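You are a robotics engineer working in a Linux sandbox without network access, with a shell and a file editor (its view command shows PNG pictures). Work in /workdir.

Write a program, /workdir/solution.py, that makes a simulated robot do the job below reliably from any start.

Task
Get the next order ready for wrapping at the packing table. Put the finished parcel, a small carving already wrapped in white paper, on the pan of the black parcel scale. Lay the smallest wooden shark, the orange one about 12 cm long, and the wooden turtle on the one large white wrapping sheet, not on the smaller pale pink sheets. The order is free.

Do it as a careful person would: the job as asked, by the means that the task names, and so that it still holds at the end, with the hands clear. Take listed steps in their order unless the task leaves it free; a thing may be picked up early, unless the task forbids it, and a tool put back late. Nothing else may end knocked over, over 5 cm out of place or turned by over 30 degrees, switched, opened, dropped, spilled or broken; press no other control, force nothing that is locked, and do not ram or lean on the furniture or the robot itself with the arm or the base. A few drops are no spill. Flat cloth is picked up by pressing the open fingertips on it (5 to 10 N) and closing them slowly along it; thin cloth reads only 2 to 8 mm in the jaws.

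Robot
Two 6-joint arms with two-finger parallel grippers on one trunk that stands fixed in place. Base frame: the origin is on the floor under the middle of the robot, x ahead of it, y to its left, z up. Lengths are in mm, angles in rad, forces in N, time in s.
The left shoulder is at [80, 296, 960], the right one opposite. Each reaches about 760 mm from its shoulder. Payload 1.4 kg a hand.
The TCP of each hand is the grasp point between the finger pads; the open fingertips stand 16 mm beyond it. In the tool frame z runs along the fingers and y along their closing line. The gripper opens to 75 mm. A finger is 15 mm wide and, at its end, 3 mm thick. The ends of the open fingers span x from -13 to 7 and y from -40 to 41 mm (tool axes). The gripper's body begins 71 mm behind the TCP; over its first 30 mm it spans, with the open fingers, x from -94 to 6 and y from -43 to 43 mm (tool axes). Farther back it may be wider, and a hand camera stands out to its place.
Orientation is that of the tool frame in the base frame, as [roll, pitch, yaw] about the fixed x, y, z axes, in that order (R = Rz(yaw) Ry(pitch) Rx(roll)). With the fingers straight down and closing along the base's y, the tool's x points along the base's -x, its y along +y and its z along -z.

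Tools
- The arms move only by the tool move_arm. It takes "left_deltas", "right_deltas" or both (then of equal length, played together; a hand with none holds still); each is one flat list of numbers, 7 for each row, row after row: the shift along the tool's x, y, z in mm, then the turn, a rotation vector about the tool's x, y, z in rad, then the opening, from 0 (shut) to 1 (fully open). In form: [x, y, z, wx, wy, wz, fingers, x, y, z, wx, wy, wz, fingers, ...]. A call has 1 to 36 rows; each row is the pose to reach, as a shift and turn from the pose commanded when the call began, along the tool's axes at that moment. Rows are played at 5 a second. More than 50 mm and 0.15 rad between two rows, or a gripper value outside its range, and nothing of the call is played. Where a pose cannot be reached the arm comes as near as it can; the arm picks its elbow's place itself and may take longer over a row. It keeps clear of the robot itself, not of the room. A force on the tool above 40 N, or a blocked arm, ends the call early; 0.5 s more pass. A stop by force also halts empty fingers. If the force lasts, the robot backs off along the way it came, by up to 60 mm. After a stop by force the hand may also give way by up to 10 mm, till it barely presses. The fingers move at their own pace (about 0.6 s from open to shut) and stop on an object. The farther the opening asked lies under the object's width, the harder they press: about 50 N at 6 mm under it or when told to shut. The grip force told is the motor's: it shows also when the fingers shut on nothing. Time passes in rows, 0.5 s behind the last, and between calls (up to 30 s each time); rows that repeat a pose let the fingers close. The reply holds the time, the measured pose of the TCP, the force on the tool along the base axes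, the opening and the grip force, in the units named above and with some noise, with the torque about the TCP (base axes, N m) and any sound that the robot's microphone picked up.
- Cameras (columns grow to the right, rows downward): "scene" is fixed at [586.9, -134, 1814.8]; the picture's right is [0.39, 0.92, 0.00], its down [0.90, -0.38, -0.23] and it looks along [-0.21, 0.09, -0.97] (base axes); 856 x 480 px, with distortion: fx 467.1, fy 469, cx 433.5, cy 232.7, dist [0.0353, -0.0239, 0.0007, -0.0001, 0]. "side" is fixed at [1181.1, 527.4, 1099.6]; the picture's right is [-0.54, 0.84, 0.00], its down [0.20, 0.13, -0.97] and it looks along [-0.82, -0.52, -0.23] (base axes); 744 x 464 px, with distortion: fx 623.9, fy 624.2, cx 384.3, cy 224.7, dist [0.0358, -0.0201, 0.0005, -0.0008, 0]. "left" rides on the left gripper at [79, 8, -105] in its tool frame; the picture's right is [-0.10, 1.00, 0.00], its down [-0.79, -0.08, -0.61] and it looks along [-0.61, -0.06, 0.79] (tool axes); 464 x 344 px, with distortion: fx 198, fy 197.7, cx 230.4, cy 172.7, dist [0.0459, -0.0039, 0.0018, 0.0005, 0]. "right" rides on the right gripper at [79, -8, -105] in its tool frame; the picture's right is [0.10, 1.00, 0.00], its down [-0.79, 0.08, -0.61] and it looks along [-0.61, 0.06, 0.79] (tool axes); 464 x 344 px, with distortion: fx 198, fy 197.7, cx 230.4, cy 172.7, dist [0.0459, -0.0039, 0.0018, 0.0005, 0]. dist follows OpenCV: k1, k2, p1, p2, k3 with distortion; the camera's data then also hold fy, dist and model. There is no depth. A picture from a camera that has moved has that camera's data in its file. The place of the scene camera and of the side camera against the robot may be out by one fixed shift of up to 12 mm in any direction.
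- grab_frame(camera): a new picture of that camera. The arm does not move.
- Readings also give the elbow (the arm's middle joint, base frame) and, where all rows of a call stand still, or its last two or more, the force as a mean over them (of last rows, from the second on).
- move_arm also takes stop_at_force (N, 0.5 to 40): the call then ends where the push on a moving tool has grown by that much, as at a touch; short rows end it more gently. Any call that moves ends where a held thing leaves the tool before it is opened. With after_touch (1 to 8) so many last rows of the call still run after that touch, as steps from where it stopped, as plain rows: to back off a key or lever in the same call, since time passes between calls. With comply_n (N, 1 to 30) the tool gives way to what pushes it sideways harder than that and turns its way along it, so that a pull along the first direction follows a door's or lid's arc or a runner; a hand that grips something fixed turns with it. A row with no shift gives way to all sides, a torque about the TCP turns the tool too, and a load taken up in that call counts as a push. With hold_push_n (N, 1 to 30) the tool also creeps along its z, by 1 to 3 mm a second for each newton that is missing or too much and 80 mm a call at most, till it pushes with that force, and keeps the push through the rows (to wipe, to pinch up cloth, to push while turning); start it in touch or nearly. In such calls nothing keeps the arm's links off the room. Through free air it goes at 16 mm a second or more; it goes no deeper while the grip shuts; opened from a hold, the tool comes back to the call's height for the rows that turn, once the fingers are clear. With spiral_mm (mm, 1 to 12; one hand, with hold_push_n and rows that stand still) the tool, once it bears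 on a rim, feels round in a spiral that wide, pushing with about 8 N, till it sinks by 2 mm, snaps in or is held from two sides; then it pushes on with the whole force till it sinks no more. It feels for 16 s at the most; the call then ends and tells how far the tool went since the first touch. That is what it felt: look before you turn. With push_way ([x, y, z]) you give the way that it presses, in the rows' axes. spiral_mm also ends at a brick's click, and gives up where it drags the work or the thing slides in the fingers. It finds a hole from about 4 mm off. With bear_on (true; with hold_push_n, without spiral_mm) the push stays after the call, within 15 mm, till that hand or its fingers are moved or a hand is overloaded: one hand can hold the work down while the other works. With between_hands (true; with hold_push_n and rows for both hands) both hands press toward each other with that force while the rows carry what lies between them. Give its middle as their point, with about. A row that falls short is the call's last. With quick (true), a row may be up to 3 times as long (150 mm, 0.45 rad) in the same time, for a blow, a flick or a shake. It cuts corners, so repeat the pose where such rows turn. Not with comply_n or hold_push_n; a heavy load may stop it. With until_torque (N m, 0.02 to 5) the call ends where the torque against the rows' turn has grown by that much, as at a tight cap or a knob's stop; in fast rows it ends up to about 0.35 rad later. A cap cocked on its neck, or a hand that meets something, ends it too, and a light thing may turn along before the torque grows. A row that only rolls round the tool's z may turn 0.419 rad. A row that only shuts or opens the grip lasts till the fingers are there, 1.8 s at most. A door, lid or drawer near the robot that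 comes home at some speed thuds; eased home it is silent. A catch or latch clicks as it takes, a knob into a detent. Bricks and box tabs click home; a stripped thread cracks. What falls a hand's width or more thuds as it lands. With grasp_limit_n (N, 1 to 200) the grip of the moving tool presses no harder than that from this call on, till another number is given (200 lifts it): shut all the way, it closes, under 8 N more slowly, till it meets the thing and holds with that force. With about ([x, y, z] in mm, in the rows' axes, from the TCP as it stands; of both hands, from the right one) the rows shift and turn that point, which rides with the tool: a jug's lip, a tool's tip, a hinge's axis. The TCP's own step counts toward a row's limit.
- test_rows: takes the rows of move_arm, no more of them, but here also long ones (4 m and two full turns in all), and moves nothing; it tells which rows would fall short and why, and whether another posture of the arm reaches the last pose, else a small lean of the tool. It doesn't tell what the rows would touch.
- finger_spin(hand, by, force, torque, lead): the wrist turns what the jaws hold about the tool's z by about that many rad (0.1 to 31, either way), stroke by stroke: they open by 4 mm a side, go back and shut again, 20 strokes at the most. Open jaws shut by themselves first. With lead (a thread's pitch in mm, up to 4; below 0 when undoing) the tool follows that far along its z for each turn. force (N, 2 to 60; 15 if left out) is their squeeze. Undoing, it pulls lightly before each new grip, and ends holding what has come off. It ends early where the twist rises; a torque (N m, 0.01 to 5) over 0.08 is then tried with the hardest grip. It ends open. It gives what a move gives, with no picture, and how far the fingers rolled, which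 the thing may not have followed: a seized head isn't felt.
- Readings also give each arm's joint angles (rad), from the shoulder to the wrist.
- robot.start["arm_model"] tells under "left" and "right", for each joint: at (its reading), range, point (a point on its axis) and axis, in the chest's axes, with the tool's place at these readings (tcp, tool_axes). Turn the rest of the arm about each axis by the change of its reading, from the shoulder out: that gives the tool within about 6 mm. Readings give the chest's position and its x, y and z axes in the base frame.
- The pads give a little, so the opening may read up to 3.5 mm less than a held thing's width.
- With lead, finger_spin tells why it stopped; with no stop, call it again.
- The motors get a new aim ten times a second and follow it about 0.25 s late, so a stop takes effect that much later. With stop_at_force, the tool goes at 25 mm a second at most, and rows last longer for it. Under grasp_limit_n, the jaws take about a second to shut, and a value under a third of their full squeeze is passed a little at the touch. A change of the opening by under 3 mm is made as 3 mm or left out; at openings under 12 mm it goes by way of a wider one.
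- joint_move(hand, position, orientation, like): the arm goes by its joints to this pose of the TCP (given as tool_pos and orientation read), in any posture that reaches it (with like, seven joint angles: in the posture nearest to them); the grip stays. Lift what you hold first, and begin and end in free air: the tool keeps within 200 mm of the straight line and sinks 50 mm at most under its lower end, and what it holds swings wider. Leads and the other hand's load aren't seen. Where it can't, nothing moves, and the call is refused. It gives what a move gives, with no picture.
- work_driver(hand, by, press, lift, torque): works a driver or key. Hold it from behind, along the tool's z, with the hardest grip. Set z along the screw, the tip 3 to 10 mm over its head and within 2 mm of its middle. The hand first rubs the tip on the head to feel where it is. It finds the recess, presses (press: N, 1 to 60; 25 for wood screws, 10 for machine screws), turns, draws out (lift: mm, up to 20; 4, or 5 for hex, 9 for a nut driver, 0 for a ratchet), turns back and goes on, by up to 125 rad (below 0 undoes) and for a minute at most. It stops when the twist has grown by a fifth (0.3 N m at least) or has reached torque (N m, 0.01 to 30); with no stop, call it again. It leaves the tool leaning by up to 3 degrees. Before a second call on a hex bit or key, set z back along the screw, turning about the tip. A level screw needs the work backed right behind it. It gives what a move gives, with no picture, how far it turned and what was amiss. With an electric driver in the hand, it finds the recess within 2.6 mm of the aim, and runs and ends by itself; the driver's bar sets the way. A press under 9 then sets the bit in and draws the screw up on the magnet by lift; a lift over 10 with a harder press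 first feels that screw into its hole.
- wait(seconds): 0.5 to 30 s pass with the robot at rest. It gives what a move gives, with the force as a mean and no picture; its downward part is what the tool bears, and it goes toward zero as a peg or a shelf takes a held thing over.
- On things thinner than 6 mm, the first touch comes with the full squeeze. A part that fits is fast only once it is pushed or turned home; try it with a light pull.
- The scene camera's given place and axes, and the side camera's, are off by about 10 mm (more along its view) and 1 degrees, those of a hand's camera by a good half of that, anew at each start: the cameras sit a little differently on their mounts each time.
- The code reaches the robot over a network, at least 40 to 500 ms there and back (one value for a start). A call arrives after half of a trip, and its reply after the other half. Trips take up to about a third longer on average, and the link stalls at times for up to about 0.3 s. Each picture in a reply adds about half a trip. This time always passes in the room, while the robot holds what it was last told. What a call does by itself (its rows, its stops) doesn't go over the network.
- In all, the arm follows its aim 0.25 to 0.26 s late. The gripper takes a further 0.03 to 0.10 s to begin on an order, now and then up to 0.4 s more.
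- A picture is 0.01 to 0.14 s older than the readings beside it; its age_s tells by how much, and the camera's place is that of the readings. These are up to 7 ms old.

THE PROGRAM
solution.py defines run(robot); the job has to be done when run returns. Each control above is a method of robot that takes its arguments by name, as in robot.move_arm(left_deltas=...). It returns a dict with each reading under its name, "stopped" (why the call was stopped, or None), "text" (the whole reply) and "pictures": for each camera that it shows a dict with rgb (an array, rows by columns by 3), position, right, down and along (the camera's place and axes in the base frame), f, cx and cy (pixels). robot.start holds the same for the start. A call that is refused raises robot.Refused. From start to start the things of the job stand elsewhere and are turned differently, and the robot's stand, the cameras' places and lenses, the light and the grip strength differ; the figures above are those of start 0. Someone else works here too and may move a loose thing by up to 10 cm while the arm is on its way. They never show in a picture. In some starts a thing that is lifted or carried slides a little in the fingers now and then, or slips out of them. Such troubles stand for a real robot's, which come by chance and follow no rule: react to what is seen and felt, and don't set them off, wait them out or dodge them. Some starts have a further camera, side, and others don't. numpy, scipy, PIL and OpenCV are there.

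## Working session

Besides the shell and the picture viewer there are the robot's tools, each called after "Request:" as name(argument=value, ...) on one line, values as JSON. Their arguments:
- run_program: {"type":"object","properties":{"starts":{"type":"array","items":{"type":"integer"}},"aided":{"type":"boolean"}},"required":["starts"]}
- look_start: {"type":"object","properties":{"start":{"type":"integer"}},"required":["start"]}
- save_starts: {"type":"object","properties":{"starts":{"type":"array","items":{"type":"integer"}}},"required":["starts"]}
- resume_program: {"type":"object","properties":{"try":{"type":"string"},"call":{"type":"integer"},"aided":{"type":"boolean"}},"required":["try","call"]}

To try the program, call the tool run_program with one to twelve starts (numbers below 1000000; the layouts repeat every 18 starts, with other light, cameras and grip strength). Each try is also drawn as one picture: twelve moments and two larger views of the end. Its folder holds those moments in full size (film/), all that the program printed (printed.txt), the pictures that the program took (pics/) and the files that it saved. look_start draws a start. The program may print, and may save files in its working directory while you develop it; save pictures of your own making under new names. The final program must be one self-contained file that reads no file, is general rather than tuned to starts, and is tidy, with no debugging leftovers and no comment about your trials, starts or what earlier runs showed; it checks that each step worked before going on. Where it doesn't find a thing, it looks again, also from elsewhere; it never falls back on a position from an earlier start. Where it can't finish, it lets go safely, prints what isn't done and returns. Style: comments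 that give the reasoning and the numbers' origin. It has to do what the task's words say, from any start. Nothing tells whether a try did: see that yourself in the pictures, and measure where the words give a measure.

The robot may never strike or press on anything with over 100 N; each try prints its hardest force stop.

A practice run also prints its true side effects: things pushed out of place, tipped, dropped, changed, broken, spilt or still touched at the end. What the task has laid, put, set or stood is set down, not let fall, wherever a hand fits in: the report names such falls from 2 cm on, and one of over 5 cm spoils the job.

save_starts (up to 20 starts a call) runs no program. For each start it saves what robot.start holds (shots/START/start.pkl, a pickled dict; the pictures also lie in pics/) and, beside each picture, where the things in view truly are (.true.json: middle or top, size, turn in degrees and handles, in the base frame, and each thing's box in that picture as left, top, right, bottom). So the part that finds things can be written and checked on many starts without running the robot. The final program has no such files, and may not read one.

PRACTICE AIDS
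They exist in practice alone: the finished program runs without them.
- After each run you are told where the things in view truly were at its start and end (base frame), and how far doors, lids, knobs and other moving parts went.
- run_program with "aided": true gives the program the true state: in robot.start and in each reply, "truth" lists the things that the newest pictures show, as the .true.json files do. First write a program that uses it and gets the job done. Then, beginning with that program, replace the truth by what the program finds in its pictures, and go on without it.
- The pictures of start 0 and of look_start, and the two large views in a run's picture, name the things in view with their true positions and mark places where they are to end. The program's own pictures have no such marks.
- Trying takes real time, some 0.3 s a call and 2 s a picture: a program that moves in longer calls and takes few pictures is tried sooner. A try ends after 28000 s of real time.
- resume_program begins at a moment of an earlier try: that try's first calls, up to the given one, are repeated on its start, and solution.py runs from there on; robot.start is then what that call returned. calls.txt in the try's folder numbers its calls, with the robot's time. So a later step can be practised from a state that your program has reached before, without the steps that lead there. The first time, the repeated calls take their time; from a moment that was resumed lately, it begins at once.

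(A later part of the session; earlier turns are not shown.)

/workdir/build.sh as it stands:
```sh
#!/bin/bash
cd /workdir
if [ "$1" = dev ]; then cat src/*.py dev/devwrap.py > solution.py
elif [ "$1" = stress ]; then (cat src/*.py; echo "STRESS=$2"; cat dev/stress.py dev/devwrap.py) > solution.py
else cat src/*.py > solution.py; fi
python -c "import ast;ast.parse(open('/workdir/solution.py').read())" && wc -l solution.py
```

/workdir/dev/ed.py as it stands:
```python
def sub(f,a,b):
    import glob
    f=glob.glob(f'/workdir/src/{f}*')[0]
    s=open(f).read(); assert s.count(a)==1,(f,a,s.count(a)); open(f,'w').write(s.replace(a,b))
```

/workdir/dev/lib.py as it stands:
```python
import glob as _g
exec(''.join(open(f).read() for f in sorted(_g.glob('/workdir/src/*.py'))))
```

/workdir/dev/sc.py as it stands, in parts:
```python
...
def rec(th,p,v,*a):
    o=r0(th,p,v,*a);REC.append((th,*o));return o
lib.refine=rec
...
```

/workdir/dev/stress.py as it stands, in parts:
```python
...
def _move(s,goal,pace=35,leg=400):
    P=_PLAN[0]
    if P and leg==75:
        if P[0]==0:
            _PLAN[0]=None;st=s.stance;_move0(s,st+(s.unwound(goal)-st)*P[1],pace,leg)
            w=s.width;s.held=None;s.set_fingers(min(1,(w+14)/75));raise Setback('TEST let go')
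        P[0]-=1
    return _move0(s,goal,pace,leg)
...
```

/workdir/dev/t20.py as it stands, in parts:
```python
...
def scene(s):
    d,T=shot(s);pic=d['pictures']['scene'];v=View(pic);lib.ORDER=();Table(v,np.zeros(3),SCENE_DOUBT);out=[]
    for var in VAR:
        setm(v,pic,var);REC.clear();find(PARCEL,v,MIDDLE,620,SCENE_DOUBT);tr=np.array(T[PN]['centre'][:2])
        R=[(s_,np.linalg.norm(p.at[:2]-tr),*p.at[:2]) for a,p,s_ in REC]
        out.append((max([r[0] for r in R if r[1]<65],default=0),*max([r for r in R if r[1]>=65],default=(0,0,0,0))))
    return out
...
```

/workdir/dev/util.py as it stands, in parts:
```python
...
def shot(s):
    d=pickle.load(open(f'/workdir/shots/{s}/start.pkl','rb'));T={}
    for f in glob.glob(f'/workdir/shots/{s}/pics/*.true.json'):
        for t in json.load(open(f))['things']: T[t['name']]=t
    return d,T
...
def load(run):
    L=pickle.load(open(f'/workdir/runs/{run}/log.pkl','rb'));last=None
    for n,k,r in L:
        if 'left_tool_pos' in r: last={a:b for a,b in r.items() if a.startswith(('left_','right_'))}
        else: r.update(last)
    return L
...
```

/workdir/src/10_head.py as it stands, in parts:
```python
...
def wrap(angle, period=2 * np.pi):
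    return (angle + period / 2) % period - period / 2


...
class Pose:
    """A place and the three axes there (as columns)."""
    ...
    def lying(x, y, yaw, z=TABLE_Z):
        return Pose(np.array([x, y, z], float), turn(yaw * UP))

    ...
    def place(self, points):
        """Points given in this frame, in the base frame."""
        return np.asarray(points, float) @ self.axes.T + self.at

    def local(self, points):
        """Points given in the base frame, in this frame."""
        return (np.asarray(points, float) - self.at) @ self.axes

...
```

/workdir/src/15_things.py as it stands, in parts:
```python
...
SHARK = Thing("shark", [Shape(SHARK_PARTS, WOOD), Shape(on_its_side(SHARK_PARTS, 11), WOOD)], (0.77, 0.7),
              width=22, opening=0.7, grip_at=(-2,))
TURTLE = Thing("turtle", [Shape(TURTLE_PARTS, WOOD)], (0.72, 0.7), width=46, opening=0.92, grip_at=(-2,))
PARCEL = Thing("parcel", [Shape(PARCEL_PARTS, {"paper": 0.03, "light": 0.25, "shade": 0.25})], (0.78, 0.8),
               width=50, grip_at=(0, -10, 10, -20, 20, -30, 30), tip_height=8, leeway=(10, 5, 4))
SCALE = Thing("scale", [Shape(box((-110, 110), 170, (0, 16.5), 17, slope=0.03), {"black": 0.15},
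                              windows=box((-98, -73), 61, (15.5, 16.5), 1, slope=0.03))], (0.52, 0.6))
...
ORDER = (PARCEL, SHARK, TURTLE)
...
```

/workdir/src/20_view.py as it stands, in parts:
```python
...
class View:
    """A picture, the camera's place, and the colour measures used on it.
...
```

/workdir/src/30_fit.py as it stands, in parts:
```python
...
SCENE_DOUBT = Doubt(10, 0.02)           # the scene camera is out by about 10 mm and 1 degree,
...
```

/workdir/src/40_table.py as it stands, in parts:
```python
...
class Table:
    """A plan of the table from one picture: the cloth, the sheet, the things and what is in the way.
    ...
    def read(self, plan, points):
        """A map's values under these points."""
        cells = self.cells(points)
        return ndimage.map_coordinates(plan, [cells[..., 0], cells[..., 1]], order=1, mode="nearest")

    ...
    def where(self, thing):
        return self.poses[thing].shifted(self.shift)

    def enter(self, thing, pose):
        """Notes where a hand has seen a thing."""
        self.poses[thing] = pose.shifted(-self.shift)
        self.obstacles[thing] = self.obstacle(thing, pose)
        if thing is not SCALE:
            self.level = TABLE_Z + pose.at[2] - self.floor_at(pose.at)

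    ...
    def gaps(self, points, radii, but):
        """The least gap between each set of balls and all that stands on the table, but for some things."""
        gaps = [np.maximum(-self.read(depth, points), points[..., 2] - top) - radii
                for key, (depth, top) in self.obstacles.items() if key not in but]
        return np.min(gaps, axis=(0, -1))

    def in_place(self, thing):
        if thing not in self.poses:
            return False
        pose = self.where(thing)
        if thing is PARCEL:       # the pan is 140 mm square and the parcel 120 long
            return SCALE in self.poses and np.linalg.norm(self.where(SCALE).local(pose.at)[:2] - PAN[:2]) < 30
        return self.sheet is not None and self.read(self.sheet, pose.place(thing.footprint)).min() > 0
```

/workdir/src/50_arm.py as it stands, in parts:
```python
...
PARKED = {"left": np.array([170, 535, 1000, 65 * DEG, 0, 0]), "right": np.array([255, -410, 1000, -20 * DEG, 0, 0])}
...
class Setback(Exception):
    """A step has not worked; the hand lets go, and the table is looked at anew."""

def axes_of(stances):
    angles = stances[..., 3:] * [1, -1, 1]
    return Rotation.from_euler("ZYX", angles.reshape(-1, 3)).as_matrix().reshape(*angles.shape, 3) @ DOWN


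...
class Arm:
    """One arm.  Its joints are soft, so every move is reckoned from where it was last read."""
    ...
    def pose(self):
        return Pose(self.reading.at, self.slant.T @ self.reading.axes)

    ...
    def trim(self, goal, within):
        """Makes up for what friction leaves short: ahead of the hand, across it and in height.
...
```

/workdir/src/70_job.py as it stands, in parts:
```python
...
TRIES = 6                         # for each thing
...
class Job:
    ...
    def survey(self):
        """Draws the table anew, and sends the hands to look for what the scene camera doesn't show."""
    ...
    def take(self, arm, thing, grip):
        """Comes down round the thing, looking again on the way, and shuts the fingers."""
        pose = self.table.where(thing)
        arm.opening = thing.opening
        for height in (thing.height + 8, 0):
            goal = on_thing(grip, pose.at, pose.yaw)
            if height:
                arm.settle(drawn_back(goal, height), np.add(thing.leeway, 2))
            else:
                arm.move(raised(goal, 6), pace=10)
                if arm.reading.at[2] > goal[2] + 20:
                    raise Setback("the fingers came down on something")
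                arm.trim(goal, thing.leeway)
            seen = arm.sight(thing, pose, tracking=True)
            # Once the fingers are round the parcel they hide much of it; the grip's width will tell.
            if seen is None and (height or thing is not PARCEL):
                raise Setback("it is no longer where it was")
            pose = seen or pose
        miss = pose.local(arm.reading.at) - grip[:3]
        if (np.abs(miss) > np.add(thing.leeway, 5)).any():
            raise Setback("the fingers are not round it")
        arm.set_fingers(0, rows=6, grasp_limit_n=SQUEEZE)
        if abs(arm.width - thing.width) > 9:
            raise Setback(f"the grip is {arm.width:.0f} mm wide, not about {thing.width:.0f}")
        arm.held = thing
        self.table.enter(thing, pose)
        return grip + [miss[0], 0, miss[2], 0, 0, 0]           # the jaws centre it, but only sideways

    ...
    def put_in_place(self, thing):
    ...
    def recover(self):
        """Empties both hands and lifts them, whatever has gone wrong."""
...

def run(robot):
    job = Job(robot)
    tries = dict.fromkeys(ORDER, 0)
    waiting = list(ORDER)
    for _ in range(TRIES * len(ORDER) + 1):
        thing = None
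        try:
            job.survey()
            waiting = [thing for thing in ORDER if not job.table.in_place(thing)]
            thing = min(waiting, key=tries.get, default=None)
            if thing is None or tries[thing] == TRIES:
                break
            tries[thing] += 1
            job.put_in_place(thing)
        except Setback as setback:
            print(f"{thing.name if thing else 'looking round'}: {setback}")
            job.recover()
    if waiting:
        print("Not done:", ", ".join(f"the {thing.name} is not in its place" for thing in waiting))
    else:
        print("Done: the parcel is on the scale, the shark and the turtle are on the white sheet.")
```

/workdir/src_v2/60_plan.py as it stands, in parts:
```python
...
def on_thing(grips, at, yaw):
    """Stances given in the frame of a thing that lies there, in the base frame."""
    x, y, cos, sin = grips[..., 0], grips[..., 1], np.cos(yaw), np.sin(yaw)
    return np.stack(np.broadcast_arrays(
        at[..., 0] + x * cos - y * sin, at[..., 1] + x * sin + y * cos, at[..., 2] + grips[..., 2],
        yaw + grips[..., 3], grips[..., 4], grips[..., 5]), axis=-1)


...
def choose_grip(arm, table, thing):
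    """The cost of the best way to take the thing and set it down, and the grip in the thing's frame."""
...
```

Request:
run_program(starts=[8,19,21,23,24,28], aided=true)

```text
start 8: the program ran to its end; ended at 242 s after 153 calls; force stops 0; side effects: wooden orange shark carving was let fall 3 cm into its place; picture: runs/011_start8/film.png
truly, at the start (base frame, mm): carving wrapped in paper middle [705.0, -290.0, 766.0], turned -29.0 degrees; parcel scale pan top [447.0, -300.0, 767.0], turned -90.0 degrees; wooden orange shark carving middle [438.0, 333.0, 768.0], turned 62.0 degrees; white wrapping sheet middle [565.0, 49.0, 750.0], its own corners [[414.0, 248.0, 750.0], [448.0, -174.0, 750.0], [685.0, -157.0, 750.0], [717.0, 270.0, 751.0]], 100% lying open; wooden turtle carving middle [446.0, 502.0, 762.0], turned 80.0 degrees; parcel scale tare button middle [343.0, -355.0, 764.0], slid to -0.0 (shut 0.0, open 2.0); parcel scale middle [430.0, -300.0, 757.0], turned -90.0 degrees; wooden pale shark carving middle [652.0, 352.0, 781.0], turned 18.0 degrees; wooden humpback whale carving middle [666.0, 329.0, 769.0], turned 19.0 degrees; wooden dark shark carving middle [675.0, 387.0, 764.0], turned 7.0 degrees; large sealed carton middle [656.0, -597.0, 885.0], turned -86.0 degrees
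truly, at the end (base frame, mm): carving wrapped in paper middle [449.0, -298.0, 783.0], turned 1.0 degrees; parcel scale pan top [447.0, -300.0, 767.0], turned -90.0 degrees; wooden orange shark carving middle [492.0, 121.0, 768.0], turned -17.0 degrees; white wrapping sheet middle [565.0, 49.0, 750.0], its own corners [[414.0, 248.0, 750.0], [448.0, -174.0, 750.0], [685.0, -157.0, 750.0], [717.0, 270.0, 751.0]], 100% lying open; wooden turtle carving middle [538.0, -19.0, 762.0], turned -30.0 degrees; parcel scale tare button middle [343.0, -355.0, 764.0], slid to -0.0 (shut 0.0, open 2.0); parcel scale middle [430.0, -300.0, 757.0], turned -90.0 degrees
truly, parts that move: parcel scale tare button slides from 0 (shut) to 2 (open) mm: -0 at the start, -0 to -0 on the way, -0 at the end; tall table carton front long flap turns from 0 (shut) to 110 (open) degrees: -0 at the start, -0 to -0 on the way, -0 at the end; tall table carton second short flap turns from 0 (shut) to 110 (open) degrees: -0 at the start, -0 to -0 on the way, -0 at the end; tall table carton first short flap turns from 0 (shut) to 110 (open) degrees: -0 at the start, -0 to -0 on the way, -0 at the end; tall table carton back long flap turns from 0 (shut) to 110 (open) degrees: -0 at the start, -0 to -0 on the way, -0 at the end; flat table carton front long flap turns from 0 (shut) to 110 (open) degrees: -0 at the start, -0 to -0 on the way, -0 at the end; flat table carton second short flap turns from 0 (shut) to 110 (open) degrees: -0 at the start, -0 to -0 on the way, -0 at the end
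parcel: TEST let go
shark: TEST let go
turtle: it slipped out of the fingers
Done: the parcel is on the scale, the shark and the turtle are on the white sheet.

start 19: the program ran to its end; ended at 289 s after 175 calls; force stops 0; side effects: none; picture: runs/011_start19/film.png
truly, at the start (base frame, mm): carving wrapped in paper middle [642.0, -261.0, 766.0], turned -169.0 degrees; parcel scale pan top [397.0, -300.0, 767.0], turned -90.0 degrees; wooden orange shark carving middle [401.0, 328.0, 768.0], turned 2.0 degrees; white wrapping sheet middle [515.0, 49.0, 750.0], its own corners [[364.0, 248.0, 750.0], [398.0, -174.0, 750.0], [635.0, -157.0, 750.0], [667.0, 270.0, 751.0]], 100% lying open; wooden turtle carving middle [409.0, 421.0, 762.0], turned -18.0 degrees; parcel scale tare button middle [293.0, -355.0, 764.0], slid to -0.0 (shut 0.0, open 2.0); parcel scale middle [380.0, -300.0, 757.0], turned -90.0 degrees; wooden pale shark carving middle [602.0, 352.0, 781.0], turned 18.0 degrees; wooden humpback whale carving middle [616.0, 329.0, 769.0], turned 19.0 degrees; large sealed carton middle [606.0, -597.0, 885.0], turned -86.0 degrees; wooden dark shark carving middle [625.0, 387.0, 764.0], turned 7.0 degrees
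truly, at the end (base frame, mm): carving wrapped in paper middle [397.0, -293.0, 782.0], turned -180.0 degrees; parcel scale pan top [397.0, -300.0, 767.0], turned -90.0 degrees; wooden orange shark carving middle [472.0, -14.0, 768.0], turned 84.0 degrees; white wrapping sheet middle [514.0, 44.0, 750.0], its own corners [[366.0, 246.0, 750.0], [392.0, -177.0, 750.0], [629.0, -164.0, 750.0], [670.0, 262.0, 751.0]], 100% lying open; wooden turtle carving middle [478.0, 113.0, 762.0], turned -59.0 degrees; parcel scale tare button middle [293.0, -355.0, 764.0], slid to -0.0 (shut 0.0, open 2.0); parcel scale middle [380.0, -300.0, 757.0], turned -90.0 degrees; large sealed carton middle [606.0, -597.0, 885.0], turned -86.0 degrees
truly, parts that move: parcel scale tare button slides from 0 (shut) to 2 (open) mm: -0 at the start, -0 to -0 on the way, -0 at the end; tall table carton front long flap turns from 0 (shut) to 110 (open) degrees: -0 at the start, -0 to -0 on the way, -0 at the end; tall table carton second short flap turns from 0 (shut) to 110 (open) degrees: -0 at the start, -0 to -0 on the way, -0 at the end; tall table carton first short flap turns from 0 (shut) to 110 (open) degrees: -0 at the start, -0 to -0 on the way, -0 at the end; tall table carton back long flap turns from 0 (shut) to 110 (open) degrees: -0 at the start, -0 to -0 on the way, -0 at the end; flat table carton second short flap turns from 0 (shut) to 110 (open) degrees: -0 at the start, -0 to -0 on the way, -0 at the end; flat table carton front long flap turns from 0 (shut) to 110 (open) degrees: -0 at the start, -0 to -0 on the way, -0 at the end
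parcel: TEST let go
shark: stopped in row 4 (left hand): the held thing left the tool; the commanded pose is now the measured one
turtle: TEST let go
shark: TEST let go
Done: the parcel is on the scale, the shark and the turtle are on the white sheet.

start 21: the program ran to its end; ended at 278 s after 151 calls; force stops 0; side effects: wooden turtle carving was let fall 3 cm into its place; picture: runs/011_start21/film.png
truly, at the start (base frame, mm): carving wrapped in paper middle [635.0, -240.0, 766.0], turned 179.0 degrees; parcel scale pan top [447.0, -300.0, 767.0], turned -90.0 degrees; wooden orange shark carving middle [467.0, 317.0, 768.0], turned 167.0 degrees; white wrapping sheet middle [565.0, 49.0, 750.0], its own corners [[414.0, 248.0, 750.0], [448.0, -174.0, 750.0], [685.0, -157.0, 750.0], [717.0, 270.0, 751.0]], 100% lying open; wooden turtle carving middle [563.0, 519.0, 762.0], turned -128.0 degrees; parcel scale tare button middle [343.0, -355.0, 764.0], slid to -0.0 (shut 0.0, open 2.0); parcel scale middle [430.0, -300.0, 757.0], turned -90.0 degrees; large sealed carton middle [656.0, -597.0, 885.0], turned -86.0 degrees
truly, at the end (base frame, mm): carving wrapped in paper middle [645.0, -325.0, 766.0], turned 177.0 degrees; parcel scale pan top [447.0, -300.0, 767.0], turned -90.0 degrees; wooden orange shark carving middle [514.0, -39.0, 768.0], turned 131.0 degrees; white wrapping sheet middle [565.0, 49.0, 750.0], its own corners [[414.0, 247.0, 750.0], [448.0, -175.0, 750.0], [685.0, -158.0, 750.0], [717.0, 269.0, 751.0]], 100% lying open; wooden turtle carving middle [525.0, 92.0, 762.0], turned 157.0 degrees; parcel scale tare button middle [343.0, -355.0, 764.0], slid to -0.0 (shut 0.0, open 2.0); parcel scale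 middle [430.0, -300.0, 757.0], turned -90.0 degrees
truly, parts that move: parcel scale tare button slides from 0 (shut) to 2 (open) mm: -0 at the start, -0 to -0 on the way, -0 at the end; tall table carton front long flap turns from 0 (shut) to 110 (open) degrees: -0 at the start, -0 to -0 on the way, -0 at the end; tall table carton second short flap turns from 0 (shut) to 110 (open) degrees: -0 at the start, -0 to -0 on the way, -0 at the end; tall table carton first short flap turns from 0 (shut) to 110 (open) degrees: -0 at the start, -0 to -0 on the way, -0 at the end; tall table carton back long flap turns from 0 (shut) to 110 (open) degrees: -0 at the start, -0 to -0 on the way, -0 at the end; flat table carton front long flap turns from 0 (shut) to 110 (open) degrees: -0 at the start, -0 to -0 on the way, -0 at the end; flat table carton second short flap turns from 0 (shut) to 110 (open) degrees: -0 at the start, -0 to -0 on the way, -0 at the end
parcel: it is no longer where it was
shark: TEST shifted by [-65. -67.]
turtle: TEST let go
parcel: no grip can be reached
parcel: no grip can be reached
parcel: no grip can be reached
parcel: no grip can be reached
parcel: no grip can be reached
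Not done: the parcel is not in its place

start 23: the program ran to its end; ended at 315 s after 212 calls; force stops 0; side effects: none; picture: runs/011_start23/film.png
truly, at the start (base frame, mm): carving wrapped in paper middle [662.0, -203.0, 766.0], turned -32.0 degrees; parcel scale pan top [447.0, -250.0, 767.0], turned -90.0 degrees; wooden orange shark carving middle [412.0, 379.0, 768.0], turned -110.0 degrees; white wrapping sheet middle [565.0, 99.0, 750.0], its own corners [[414.0, 298.0, 750.0], [448.0, -124.0, 750.0], [685.0, -107.0, 750.0], [717.0, 320.0, 751.0]], 100% lying open; wooden turtle carving middle [410.0, 525.0, 762.0], turned -90.0 degrees; parcel scale tare button middle [343.0, -305.0, 764.0], slid to -0.0 (shut 0.0, open 2.0); parcel scale middle [430.0, -250.0, 757.0], turned -90.0 degrees; large sealed carton middle [656.0, -547.0, 885.0], turned -86.0 degrees
truly, at the end (base frame, mm): carving wrapped in paper middle [451.0, -252.0, 783.0], turned -1.0 degrees; parcel scale pan top [447.0, -250.0, 767.0], turned -90.0 degrees; wooden orange shark carving middle [521.0, 99.0, 768.0], turned 44.0 degrees; white wrapping sheet middle [565.0, 99.0, 750.0], its own corners [[411.0, 296.0, 750.0], [451.0, -126.0, 750.0], [687.0, -105.0, 750.0], [714.0, 322.0, 751.0]], 100% lying open; wooden turtle carving middle [497.0, 210.0, 762.0], turned -153.0 degrees; parcel scale tare button middle [343.0, -305.0, 764.0], slid to -0.0 (shut 0.0, open 2.0); parcel scale middle [430.0, -250.0, 757.0], turned -90.0 degrees; large sealed carton middle [656.0, -547.0, 885.0], turned -86.0 degrees
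truly, parts that move: parcel scale tare button slides from 0 (shut) to 2 (open) mm: -0 at the start, -0 to -0 on the way, -0 at the end; tall table carton front long flap turns from 0 (shut) to 110 (open) degrees: -0 at the start, -0 to -0 on the way, -0 at the end; tall table carton second short flap turns from 0 (shut) to 110 (open) degrees: -0 at the start, -0 to -0 on the way, -0 at the end; tall table carton first short flap turns from 0 (shut) to 110 (open) degrees: -0 at the start, -0 to -0 on the way, -0 at the end; flat table carton front long flap turns from 0 (shut) to 110 (open) degrees: -0 at the start, -0 to -0 on the way, -0 at the end; tall table carton back long flap turns from 0 (shut) to 110 (open) degrees: -0 at the start, -0 to -0 on the way, -0 at the end; flat table carton second short flap turns from 0 (shut) to 110 (open) degrees: -0 at the start, -0 to -0 on the way, -0 at the end
parcel: TEST shifted by [12. 55.]
shark: TEST shifted by [ -3. -52.]
turtle: TEST shifted by [  0. -57.]
Done: the parcel is on the scale, the shark and the turtle are on the white sheet.

start 24: the program ran to its end; ended at 275 s after 170 calls; force stops 0; side effects: wooden orange shark carving was let fall 2 cm into its place; picture: runs/011_start24/film.png
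truly, at the start (base frame, mm): carving wrapped in paper middle [591.0, -298.0, 766.0], turned 176.0 degrees; parcel scale pan top [397.0, -300.0, 767.0], turned -90.0 degrees; wooden orange shark carving middle [416.0, 316.0, 768.0], turned -177.0 degrees; white wrapping sheet middle [515.0, 49.0, 750.0], its own corners [[364.0, 248.0, 750.0], [398.0, -174.0, 750.0], [635.0, -157.0, 750.0], [667.0, 270.0, 751.0]], 100% lying open; wooden turtle carving middle [380.0, 442.0, 762.0], turned -6.0 degrees; parcel scale tare button middle [293.0, -355.0, 764.0], slid to -0.0 (shut 0.0, open 2.0); parcel scale middle [380.0, -300.0, 757.0], turned -90.0 degrees; wooden pale shark carving middle [602.0, 352.0, 781.0], turned 18.0 degrees; wooden humpback whale carving middle [616.0, 329.0, 769.0], turned 19.0 degrees; large sealed carton middle [606.0, -597.0, 885.0], turned -86.0 degrees; wooden dark shark carving middle [625.0, 387.0, 764.0], turned 7.0 degrees
truly, at the end (base frame, mm): carving wrapped in paper middle [396.0, -295.0, 782.0], turned 179.0 degrees; parcel scale pan top [397.0, -300.0, 767.0], turned -90.0 degrees; wooden orange shark carving middle [439.0, 191.0, 768.0], turned -146.0 degrees; white wrapping sheet middle [515.0, 49.0, 750.0], its own corners [[364.0, 248.0, 750.0], [398.0, -174.0, 750.0], [635.0, -157.0, 750.0], [667.0, 270.0, 751.0]], 100% lying open; wooden turtle carving middle [471.0, 35.0, 762.0], turned 75.0 degrees; parcel scale tare button middle [293.0, -355.0, 764.0], slid to -0.0 (shut 0.0, open 2.0); parcel scale middle [380.0, -300.0, 757.0], turned -90.0 degrees; large sealed carton middle [606.0, -597.0, 885.0], turned -86.0 degrees
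truly, parts that move: parcel scale tare button slides from 0 (shut) to 2 (open) mm: -0 at the start, -0 to -0 on the way, -0 at the end; tall table carton front long flap turns from 0 (shut) to 110 (open) degrees: -0 at the start, -0 to -0 on the way, -0 at the end; tall table carton second short flap turns from 0 (shut) to 110 (open) degrees: -0 at the start, -0 to -0 on the way, -0 at the end; tall table carton first short flap turns from 0 (shut) to 110 (open) degrees: -0 at the start, -0 to -0 on the way, -0 at the end; tall table carton back long flap turns from 0 (shut) to 110 (open) degrees: -0 at the start, -0 to -0 on the way, -0 at the end; flat table carton second short flap turns from 0 (shut) to 110 (open) degrees: -0 at the start, -0 to -0 on the way, -0 at the end; flat table carton front long flap turns from 0 (shut) to 110 (open) degrees: -0 at the start, -0 to -0 on the way, -0 at the end; deep floor carton second short flap turns from 0 (shut) to 112 (open) degrees: 112 at the start, 112 to 112 on the way, 112 at the end
parcel: TEST let go
shark: TEST let go
turtle: TEST shifted by [-44. -61.]
turtle: it is no longer where it was
Done: the parcel is on the scale, the shark and the turtle are on the white sheet.

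start 28: the program ran to its end; ended at 323 s after 171 calls; force stops 0; side effects: carving wrapped in paper was let fall 2 cm into its place; picture: runs/011_start28/film.png
truly, at the start (base frame, mm): carving wrapped in paper middle [579.0, -326.0, 766.0], turned -88.0 degrees; parcel scale pan top [397.0, -300.0, 767.0], turned -90.0 degrees; wooden orange shark carving middle [388.0, 372.0, 768.0], turned 10.0 degrees; white wrapping sheet middle [515.0, 49.0, 750.0], its own corners [[364.0, 248.0, 750.0], [398.0, -174.0, 750.0], [635.0, -157.0, 750.0], [667.0, 270.0, 751.0]], 100% lying open; wooden turtle carving middle [395.0, 468.0, 762.0], turned -80.0 degrees; parcel scale tare button middle [293.0, -355.0, 764.0], slid to -0.0 (shut 0.0, open 2.0); parcel scale middle [380.0, -300.0, 757.0], turned -90.0 degrees; large sealed carton middle [606.0, -597.0, 885.0], turned -86.0 degrees; wooden pale shark carving middle [602.0, 352.0, 781.0], turned 18.0 degrees; wooden humpback whale carving middle [616.0, 329.0, 769.0], turned 19.0 degrees
truly, at the end (base frame, mm): carving wrapped in paper middle [421.0, -289.0, 783.0], turned -103.0 degrees; parcel scale pan top [397.0, -300.0, 767.0], turned -90.0 degrees; wooden orange shark carving middle [482.0, -48.0, 768.0], turned -58.0 degrees; white wrapping sheet middle [515.0, 49.0, 750.0], its own corners [[364.0, 247.0, 750.0], [398.0, -175.0, 750.0], [635.0, -157.0, 750.0], [667.0, 270.0, 751.0]], 100% lying open; wooden turtle carving middle [461.0, 100.0, 762.0], turned 79.0 degrees; parcel scale tare button middle [293.0, -355.0, 764.0], slid to -0.0 (shut 0.0, open 2.0); parcel scale middle [380.0, -300.0, 757.0], turned -90.0 degrees; large sealed carton middle [606.0,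 -597.0, 885.0], turned -86.0 degrees
truly, parts that move: parcel scale tare button slides from 0 (shut) to 2 (open) mm: -0 at the start, -0 to -0 on the way, -0 at the end; tall table carton front long flap turns from 0 (shut) to 110 (open) degrees: -0 at the start, -0 to -0 on the way, -0 at the end; tall table carton first short flap turns from 0 (shut) to 110 (open) degrees: -0 at the start, -0 to -0 on the way, -0 at the end; tall table carton back long flap turns from 0 (shut) to 110 (open) degrees: -0 at the start, -0 to -0 on the way, -0 at the end; flat table carton front long flap turns from 0 (shut) to 110 (open) degrees: -0 at the start, -0 to -0 on the way, -0 at the end
parcel: TEST let go
shark: TEST shifted by [ 56. -67.]
turtle: TEST shifted by [-52. -23.]
Done: the parcel is on the scale, the shark and the turtle are on the white sheet.
```

```bash
cd /workdir && export OMP_NUM_THREADS=1 OPENBLAS_NUM_THREADS=1; python dev/track.py 011; python dev/tell.py 011_start21 sight,grip,survey 0 26 | cut -c1-220; python dev/tell.py 011_start21 sight,grip,survey 110 135 | cut -c1-220; sed -i 's/REC.append((th,\*o))/REC.append((next((t for t in (SCALE,*ORDER) if th in t.shapes),None),o.pose,o.share))/' dev/sc.py; python dev/sc.py 011_start21:0,5
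```

```text
011_start8 high {'parcel': 39, 'shark': 37, 'turtle': 36} pan miss [2 2] sheet [0 0] scale [0 0]
011_start19 high {'parcel': 40, 'shark': 39, 'turtle': 36} pan miss [0 7] sheet [-1 -5] scale [0 0]
011_start21 high {'parcel': 0, 'shark': 38, 'turtle': 38} pan miss [198 -25] sheet [0 0] scale [0 0] 
    #17 parcel moved [635, -240, 766, 179, 0]->[645, -325, 766, 177, 0]
011_start23 high {'parcel': 42, 'shark': 38, 'turtle': 38} pan miss [ 4 -2] sheet [0 0] scale [0 0]
011_start24 high {'parcel': 51, 'shark': 40, 'turtle': 36} pan miss [-1  5] sheet [0 0] scale [0 0] 
    #128 turtle moved [340, 378, 762, -19, 1]->[402, 377, 762, -35, 1]
011_start28 high {'parcel': 42, 'shark': 38, 'turtle': 36} pan miss [24 11] sheet [0 0] scale [0 0]
5 survey [('scale', [436.0, -295.0, 750.0], np.float64(-0.9)), ('parcel', [635.0, -235.0, 750.0], np.float64(178.4)), ('shark', [468.0, 330.0, 750.0], np.float64(167.9)), ('turtle', [567.0, 531.0, 750.0], np.float64(-128
11 sight scale exp [ 435.9 -294.5  750. ] -0.9 seen [ 428.  -298.7  744.5] 5.8 0.91 slant [-0.7 -1.3] 0.0 true [430.0, -300.0] -90.0
11 grip l parcel 3333.3 None
11 grip r parcel 1.9 [  7.6  -0.   25.1 180.   30.    0. ]
14 sight parcel exp [ 627.4 -239.2  750. ] 178.4 seen [ 636.4 -234.4  749.5] -176.0 0.93 slant [-1.5 -0.6] 0.66 true [635.0, -240.0] 179.0
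14 grip r parcel 2.1 [  7.6  -0.   25.1 180.   30.    0. ]
16 sight parcel exp [ 636.4 -234.4  749.5] -176.0 seen [ 637.2 -236.7  749.6] -176.4 0.92 slant [-2.1 -0.1] 0.64 true [635.0, -240.0] 179.0
18 sight parcel exp [ 637.2 -236.7  749.6] -176.4 seen None 0.33 slant [-2.1 -0.1] 0.64 true [645.0, -325.0] 177.0
22 survey [('scale', [428.0, -299.0, 750.0], np.float64(-0.8)), ('parcel', [637.0, -324.0, 750.0], np.float64(176.9)), ('shark', [460.0, 326.0, 750.0], np.float64(168.0)), ('turtle', [559.0, 527.0, 750.0], np.float64(-12
22 grip l shark 3.4 [  3.8  -0.   22.1 180.   30.    0. ]
22 grip r shark 3333.3 None
26 sight shark exp [460.2 325.6 750. ] 168.0 seen [461.5 324.4 747.9] 171.5 0.97 slant [-0.5 -0.6] 0.63 true [467.0, 317.0] 167.0
26 grip l shark 2.8 [  3.8  -0.   22.1 180.   30.    0. ]
127 survey [('scale', [430.0, -300.0, 750.0], np.float64(-0.9)), ('parcel', [638.0, -325.0, 750.0], np.float64(177.0)), ('shark', [511.0, -33.0, 750.0], np.float64(131.6)), ('turtle', [523.0, 92.0, 750.0], np.float64(157
130 sight scale exp [ 429.6 -299.9  750. ] -0.9 seen [ 427.8 -297.7  744.4] 5.8 0.93 slant [-0.7 -1. ] 0.4 true [430.0, -300.0] -90.0
130 grip l parcel 3333.3 None
130 grip r parcel 3333.3 None
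133 survey [('scale', [428.0, -298.0, 750.0], np.float64(-0.9)), ('parcel', [637.0, -323.0, 750.0], np.float64(176.9)), ('shark', [510.0, -31.0, 750.0], np.float64(131.7)), ('turtle', [521.0, 94.0, 750.0], np.float64(157
011_start21 0 scale True (436,-295) 0.73 in95 (242,219) 0.52 in-101
011_start21 0 parcel True (635,-235) 1.00 in157 (381,513) 0.79 in32
011_start21 0 shark True (468,330) 0.90 in125 (604,325) 0.71 in260
011_start21 0 turtle True (567,531) 0.94 in63 (686,391) 0.52 in203
011_start21 5 scale True (436,-295) 0.72 in87 (267,191) 0.45 in-74
011_start21 5 parcel True (645,-320) 1.00 in44 (380,513) 0.82 in31
011_start21 5 shark True (518,-28) 0.96 in186 (602,324) 0.65 in258
011_start21 5 turtle True (529,97) 0.92 in192 (685,390) 0.61 in204
```

View /workdir/dev/a.png

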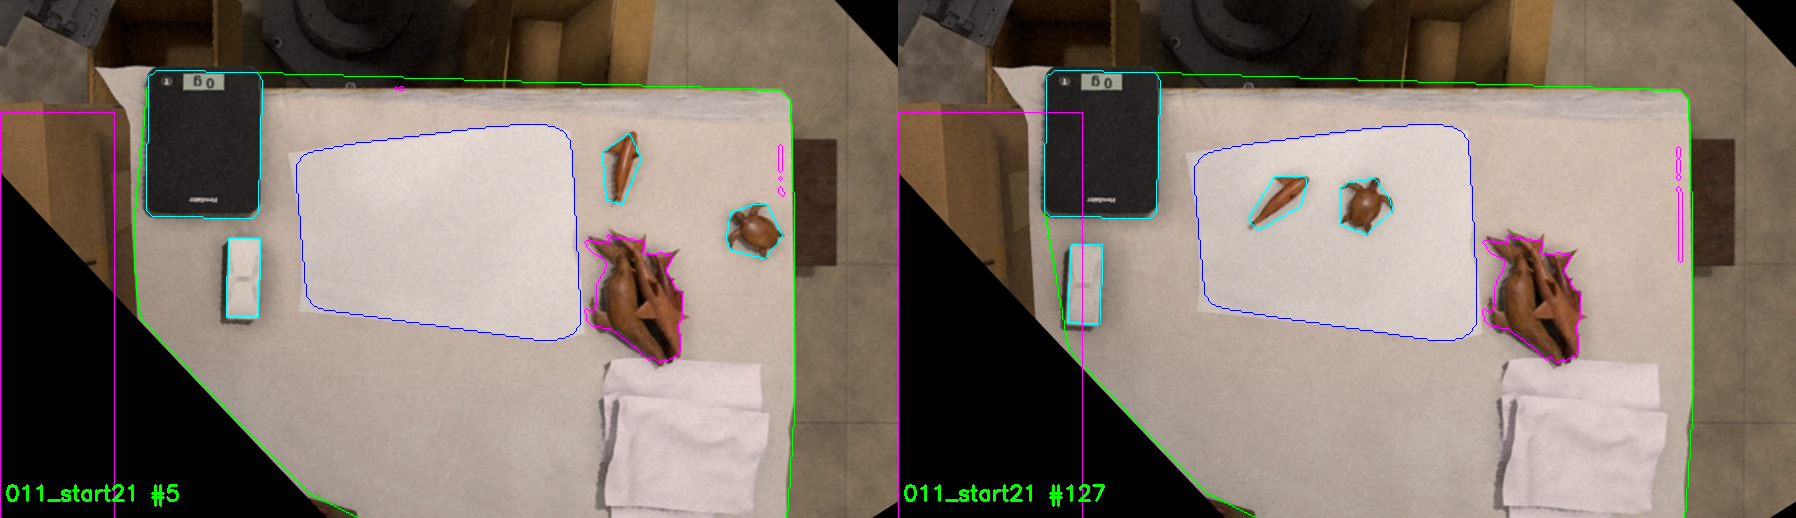

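```bash
cd /workdir && export OMP_NUM_THREADS=1 OPENBLAS_NUM_THREADS=1; python - <<'EOF'
import sys;sys.path.insert(0,'dev')
from ed import sub
sub('40','''    @staticmethod
    def carton(cloth):
''','''    def carton(self, cloth):
''')
sub('40','''        near_edge = np''','''        if SCALE in self.poses:   # a shadow can cut off the cloth's edge, which lies 2 cm beyond the scale
            right_edge = min(right_edge, self.poses[SCALE].place(SCALE.footprint)[:, 1].min() - 15)
        near_edge = np''')
sub('40','& (self.top > 15)','& (self.top > 45)')
sub('50','''        self.held = None
        self.slant''','''        self.held = None
        self.lost = None                    # what has last slipped out of the fingers
        self.slant''')
sub('50','''            self.held = None
            raise''','''            self.held, self.lost = None, self.held
            raise''')
EOF
cat > dev/feas.py <<'EOF'
"""feas.py thing n : grips after a shift of up to 100 mm"""
import sys;sys.path.insert(0,'/workdir/dev')
from util import *
import lib,copy
from lib import *
from multiprocessing import Pool
TH={t.name:t for t in (SHARK,TURTLE,PARCEL,SCALE)};th=TH[sys.argv[1]]
for c in sys.argv[3:]: exec(c,lib.__dict__)
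S={}
for c in pickle.load(open('/workdir/dev/scene.pkl','rb')):
    if c['name'][0]=='0': S.setdefault(int(c['name'].split('start')[1].split('#')[0])%18,c)
class R: start=shot(0)[0]
def one(k):
    c=S[k];T=c['truth'];o=lib.ORDER;lib.ORDER=ORDER;t=lib.Table(lib.View(c['pic']),SCENE_DOUBT)
    tr=np.array([*T[th.name]['centre'][:2],750.]);t.shift=tr-t.poses[th].at;p0=t.where(th);rng=np.random.default_rng(k);out=[]
    if th is not PARCEL:
        pass
    arms=[lib.Arm(R,s) for s in PARKED]
    while len(out)<int(sys.argv[2]):
        a=rng.uniform(0,2*np.pi);d=rng.uniform(50,100);p=Pose.lying(*(p0.at[:2]+d*np.array([np.cos(a),np.sin(a)])),p0.yaw+rng.uniform(-.3,.3))
        pts=p.place(th.footprint)
        if t.gaps(pts,0,[th])<5 or t.read(t.top,pts).min()<0: continue
        t.enter(th,p);cost=min(lib.choose_grip(a,t,th)[0] for a in arms)
        out.append((k,*p.at[:2],np.degrees(wrap(p.yaw,np.pi)),cost,t.gaps(pts,0,[th]),T['scale']['centre'][0]))
    return out
if __name__=='__main__':
    with Pool(2) as p: A=np.array(sum(p.map(one,sorted(S)),[]))
    print(len(A),'impossible',(A[:,4]>3000).sum(),'hard',((A[:,4]>25)&(A[:,4]<3000)).sum());print(A[A[:,4]>3000].astype(int).tolist())
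EOF
python dev/mkset.py; python dev/feas.py parcel 10; python dev/feas.py turtle 6;  python dev/feas.py shark 6
```

```text
541 207
180 impossible 0 hard 4
[]
108 impossible 0 hard 0
[]
108 impossible 0 hard 0
[]
```

```bash
cd /workdir && export OMP_NUM_THREADS=1 OPENBLAS_NUM_THREADS=1; python - <<'EOF'
import sys;sys.path.insert(0,'dev')
from util import *
L=load('011_start19')
i=[i for i,(n,k,r) in enumerate(L) if r.get('stopped')][0]
for j in range(i-5,i+5):
    n,k,r=L[j];t=[t for t in r.get('truth',[]) if 'orange' in t['name']]
    print(j,n,r.get('stack'),np.round(r['left_tool_pos']),r['left_grip_width'],r['left_finger_force'],r.get('stopped'),[(x['centre'],x['yaw'],x.get('tilt')) for x in t],k.get('left_deltas',[0])[-1])
EOF
```

```text
41 move_arm play<move<_move<settle [382. 331. 836.] 52.9 0.1 None [([401.0, 328.0, 768.0], 2.0, 13)] 0.7
42 grab_frame look<sight<take<put_in_place [382. 331. 836.] 52.9 0.1 None [([401.0, 328.0, 768.0], 2.0, 13)] 0
43 move_arm play<move<_move<take [397. 328. 788.] 52.9 0.1 None [([401.0, 328.0, 768.0], 2.0, 13)] 0.7
44 move_arm play<trim<take<put_in_place [398. 327. 784.] 52.9 0.0 None [([401.0, 328.0, 768.0], 2.0, 13)] 0.7
45 grab_frame look<sight<take<put_in_place [398. 327. 784.] 52.9 0.0 None [([401.0, 328.0, 768.0], 2.0, 13)] 0
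46 move_arm play<set_fingers<take<put_in_place [399. 329. 790.] 0.0 0.1 stopped in row 4 (left hand): the held thing left the tool; the commanded pose is now the measured one [([402.0, 330.0, 768.0], 1.0, 13)] 0.0
47 move_arm play<move<_move<let_go [396. 328. 829.] 0.0 0.1 None [([402.0, 330.0, 768.0], 1.0, 13)] 0.0
48 move_arm play<move<_move<let_go [398. 329. 866.] 0.0 0.1 None [([402.0, 330.0, 768.0], 1.0, 13)] 0.0
49 move_arm play<set_fingers<let_go<recover [398. 329. 867.] 75.0 0.1 None [([402.0, 330.0, 768.0], 1.0, 13)] 1.0
50 move_arm play<move<_move<travel [286. 432. 934.] 75.0 0.0 None [([402.0, 330.0, 768.0], 1.0, 13)] 1.0
```

```bash
cd /workdir && export OMP_NUM_THREADS=1 OPENBLAS_NUM_THREADS=1; python dev/tell.py 011_start19 sight,grip,move 36 47 | cut -c1-200; python - <<'EOF'
import sys;sys.path.insert(0,'dev')
from util import *
import os
for d in sorted(glob.glob('runs/0[01]*')):
    run=os.path.basename(d)
    if int(run[:3])<8: continue
    L=load(run);o=[]
    for j,(n,k,r) in enumerate(L):
        if 'grasp_limit_n' in k and 'left_deltas' in k:
            dz=r['left_tool_pos'][2]-L[j-1][2]['left_tool_pos'][2];o.append(f"{r['left_grip_width']:.1f}/{dz:.1f}")
    print(run[1:3]+'_'+run[9:],*o,end=' | ')
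EOF
```

```text
36    move l [411.6 325.7 866.5   2.3  -5.    0. ] err [-0.4 -1.  -1.3  0.7  0.  -0.6]
37 sight shark exp [404.4 325.4 750. ] 2.3 seen [404.4 328.4 753.1] -0.9 0.98 slant [ 0.  -0.6] 0.69 true [401.0, 328.0] 2.0
37 grip l shark 3.0 [-5.7  0.  22.3  0.  20.   0. ]
38    move l [387.7 326.8 867.8   1.1   7.2  -0.3] err [-0.5  0.1 -4.3 -0.6 -1.2  0.4]
39    move l [364.1 329.  870.4  -0.9  20.    0. ] err [ 0.2  1.6  1.4 -0.1  0.   0.3]
40 sight shark exp [404.4 328.4 753.1] -0.9 seen [405.2 330.8 761.5] 0.8 0.90 slant [ 0.4 -1. ] 0.68 true [401.0, 328.0] 2.0
41    move l [381.7 330.4 832.5   0.8  20.    0. ] err [ 0.3  0.4  3.4 -0.2  0.4 -0.2]
42 sight shark exp [405.2 330.8 761.5] 0.8 seen [401.8 328.  760.6] 0.4 0.90 slant [ 0.5 -0.8] true [401.0, 328.0] 2.0
43    move l [396.1 327.9 788.9   0.4  20.    0. ] err [ 0.8 -0.1 -0.4  0.1  0.7 -0.2]
45 sight shark exp [401.8 328.  760.6] 0.4 seen [399.8 325.5 757.5] 0.5 0.84 slant [ 0.9 -0.9] true [401.0, 328.0] 2.0
08_0 21.6/-3.0 45.4/-0.2 | 08_1 0.7/6.1 45.4/0.2 21.6/-2.0 | 08_3 22.0/0.3 45.2/0.0 | 08_4 21.5/-1.8 45.2/1.2 22.3/-1.0 | 08_6 22.3/-0.2 45.3/-1.8 | 08_7 22.4/-2.1 45.4/-0.4 | 09_10 20.1/0.3 45.2/-1.7 18.1/-0.4 | 09_11 21.1/-2.1 45.1/0.1 | 09_12 20.8/-0.7 45.5/-0.9 | 09_13 21.1/-1.8 45.2/-0.2 | 09_14 20.2/0.7 45.4/-0.2 17.8/-0.5 | 09_15 22.2/-2.2 45.3/-2.5 | 09_16 21.8/-1.6 45.1/-0.2 | 09_17 21.6/-1.1 45.4/-0.6 45.4/-1.5 45.4/-0.7 | 09_5 22.4/-3.0 45.4/-1.8 | 09_8 21.8/0.6 45.5/0.2 | 10_11 21.5/-1.3 45.1/-1.2 | 10_12 20.8/0.0 45.5/-2.0 | 10_15 22.2/-1.2 45.4/-1.8 | 10_2 21.3/-0.3 45.6/-2.5 | 10_5 21.8/-0.4 45.4/-0.3 | 10_8 21.8/-0.3 45.1/-2.6 | 11_19 0.0/6.4 45.1/-0.9 21.8/-1.2 22.7/-0.2 | 11_21 22.3/0.4 45.2/-0.3 21.8/0.6 | 11_23 22.4/-1.3 45.2/-0.1 22.4/-2.5 45.6/-1.6 | 11_24 22.3/-2.0 45.4/-2.2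 45.4/-0.9 | 11_28 20.8/-0.1 45.2/-2.8 20.8/0.0 45.5/-2.3 | 11_8 21.1/-0.2 44.4/0.1 45.1/-1.7 | 
```

```bash
cd /workdir && python - <<'EOF'
import sys;sys.path.insert(0,'dev')
from ed import sub
sub('50','''        self.lost = None                    # what has last slipped out of the fingers
''','')
sub('50','''            self.held, self.lost = None, self.held
            raise Setback("it slipped''','''            self.held = None
            raise Slip("it slipped''')
sub('50','''def axes_of(''','''class Slip(Setback):
    """The hand has lost what it held."""


def axes_of(''')
sub('70','''        miss = pose.local(arm''','''        arm.trim(on_thing(grip, pose.at, pose.yaw), thing.leeway)      # too high, the jaws ride up a round back
        miss = pose.local(arm''')
s=open('src/70_job.py').read()
a=s.index('def run(robot)')
s=s[:a]+'''def run(robot):
    job = Job(robot)
    tries = dict.fromkeys(ORDER, 0)
    waiting, fallen = list(ORDER), set()
    for _ in range(TRIES * len(ORDER) + 1):
        thing = None
        try:
            job.survey()
            waiting = [thing for thing in ORDER if not job.table.in_place(thing)]
            # What has fallen is laid down anew, even if it fell into its place.
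            to_do = [thing for thing in ORDER if (thing in waiting or thing in fallen) and tries[thing] < TRIES]
            if not to_do:
                break
            thing = min(to_do, key=tries.get)
            tries[thing] += 1
            fallen.discard(thing)
            job.put_in_place(thing)
        except Setback as setback:
            print(f"{thing.name if thing else 'looking round'}: {setback}")
            if isinstance(setback, Slip):
                fallen.add(thing)
            job.recover()
    if waiting:
        print("Not done:", ", ".join(f"the {thing.name} is not in its place" for thing in waiting))
    else:
        print("Done: the parcel is on the scale, the shark and the turtle are on the white sheet.")
'''
open('src/70_job.py','w').write(s)
s=open('dev/stress.py').read().replace("raise Setback('TEST let go')","raise Slip('TEST let go')");open('dev/stress.py','w').write(s)
EOF
./build.sh stress "{'parcel':.4,'shark':.2,'turtle':.2}"
```

```text
1199 solution.py
```

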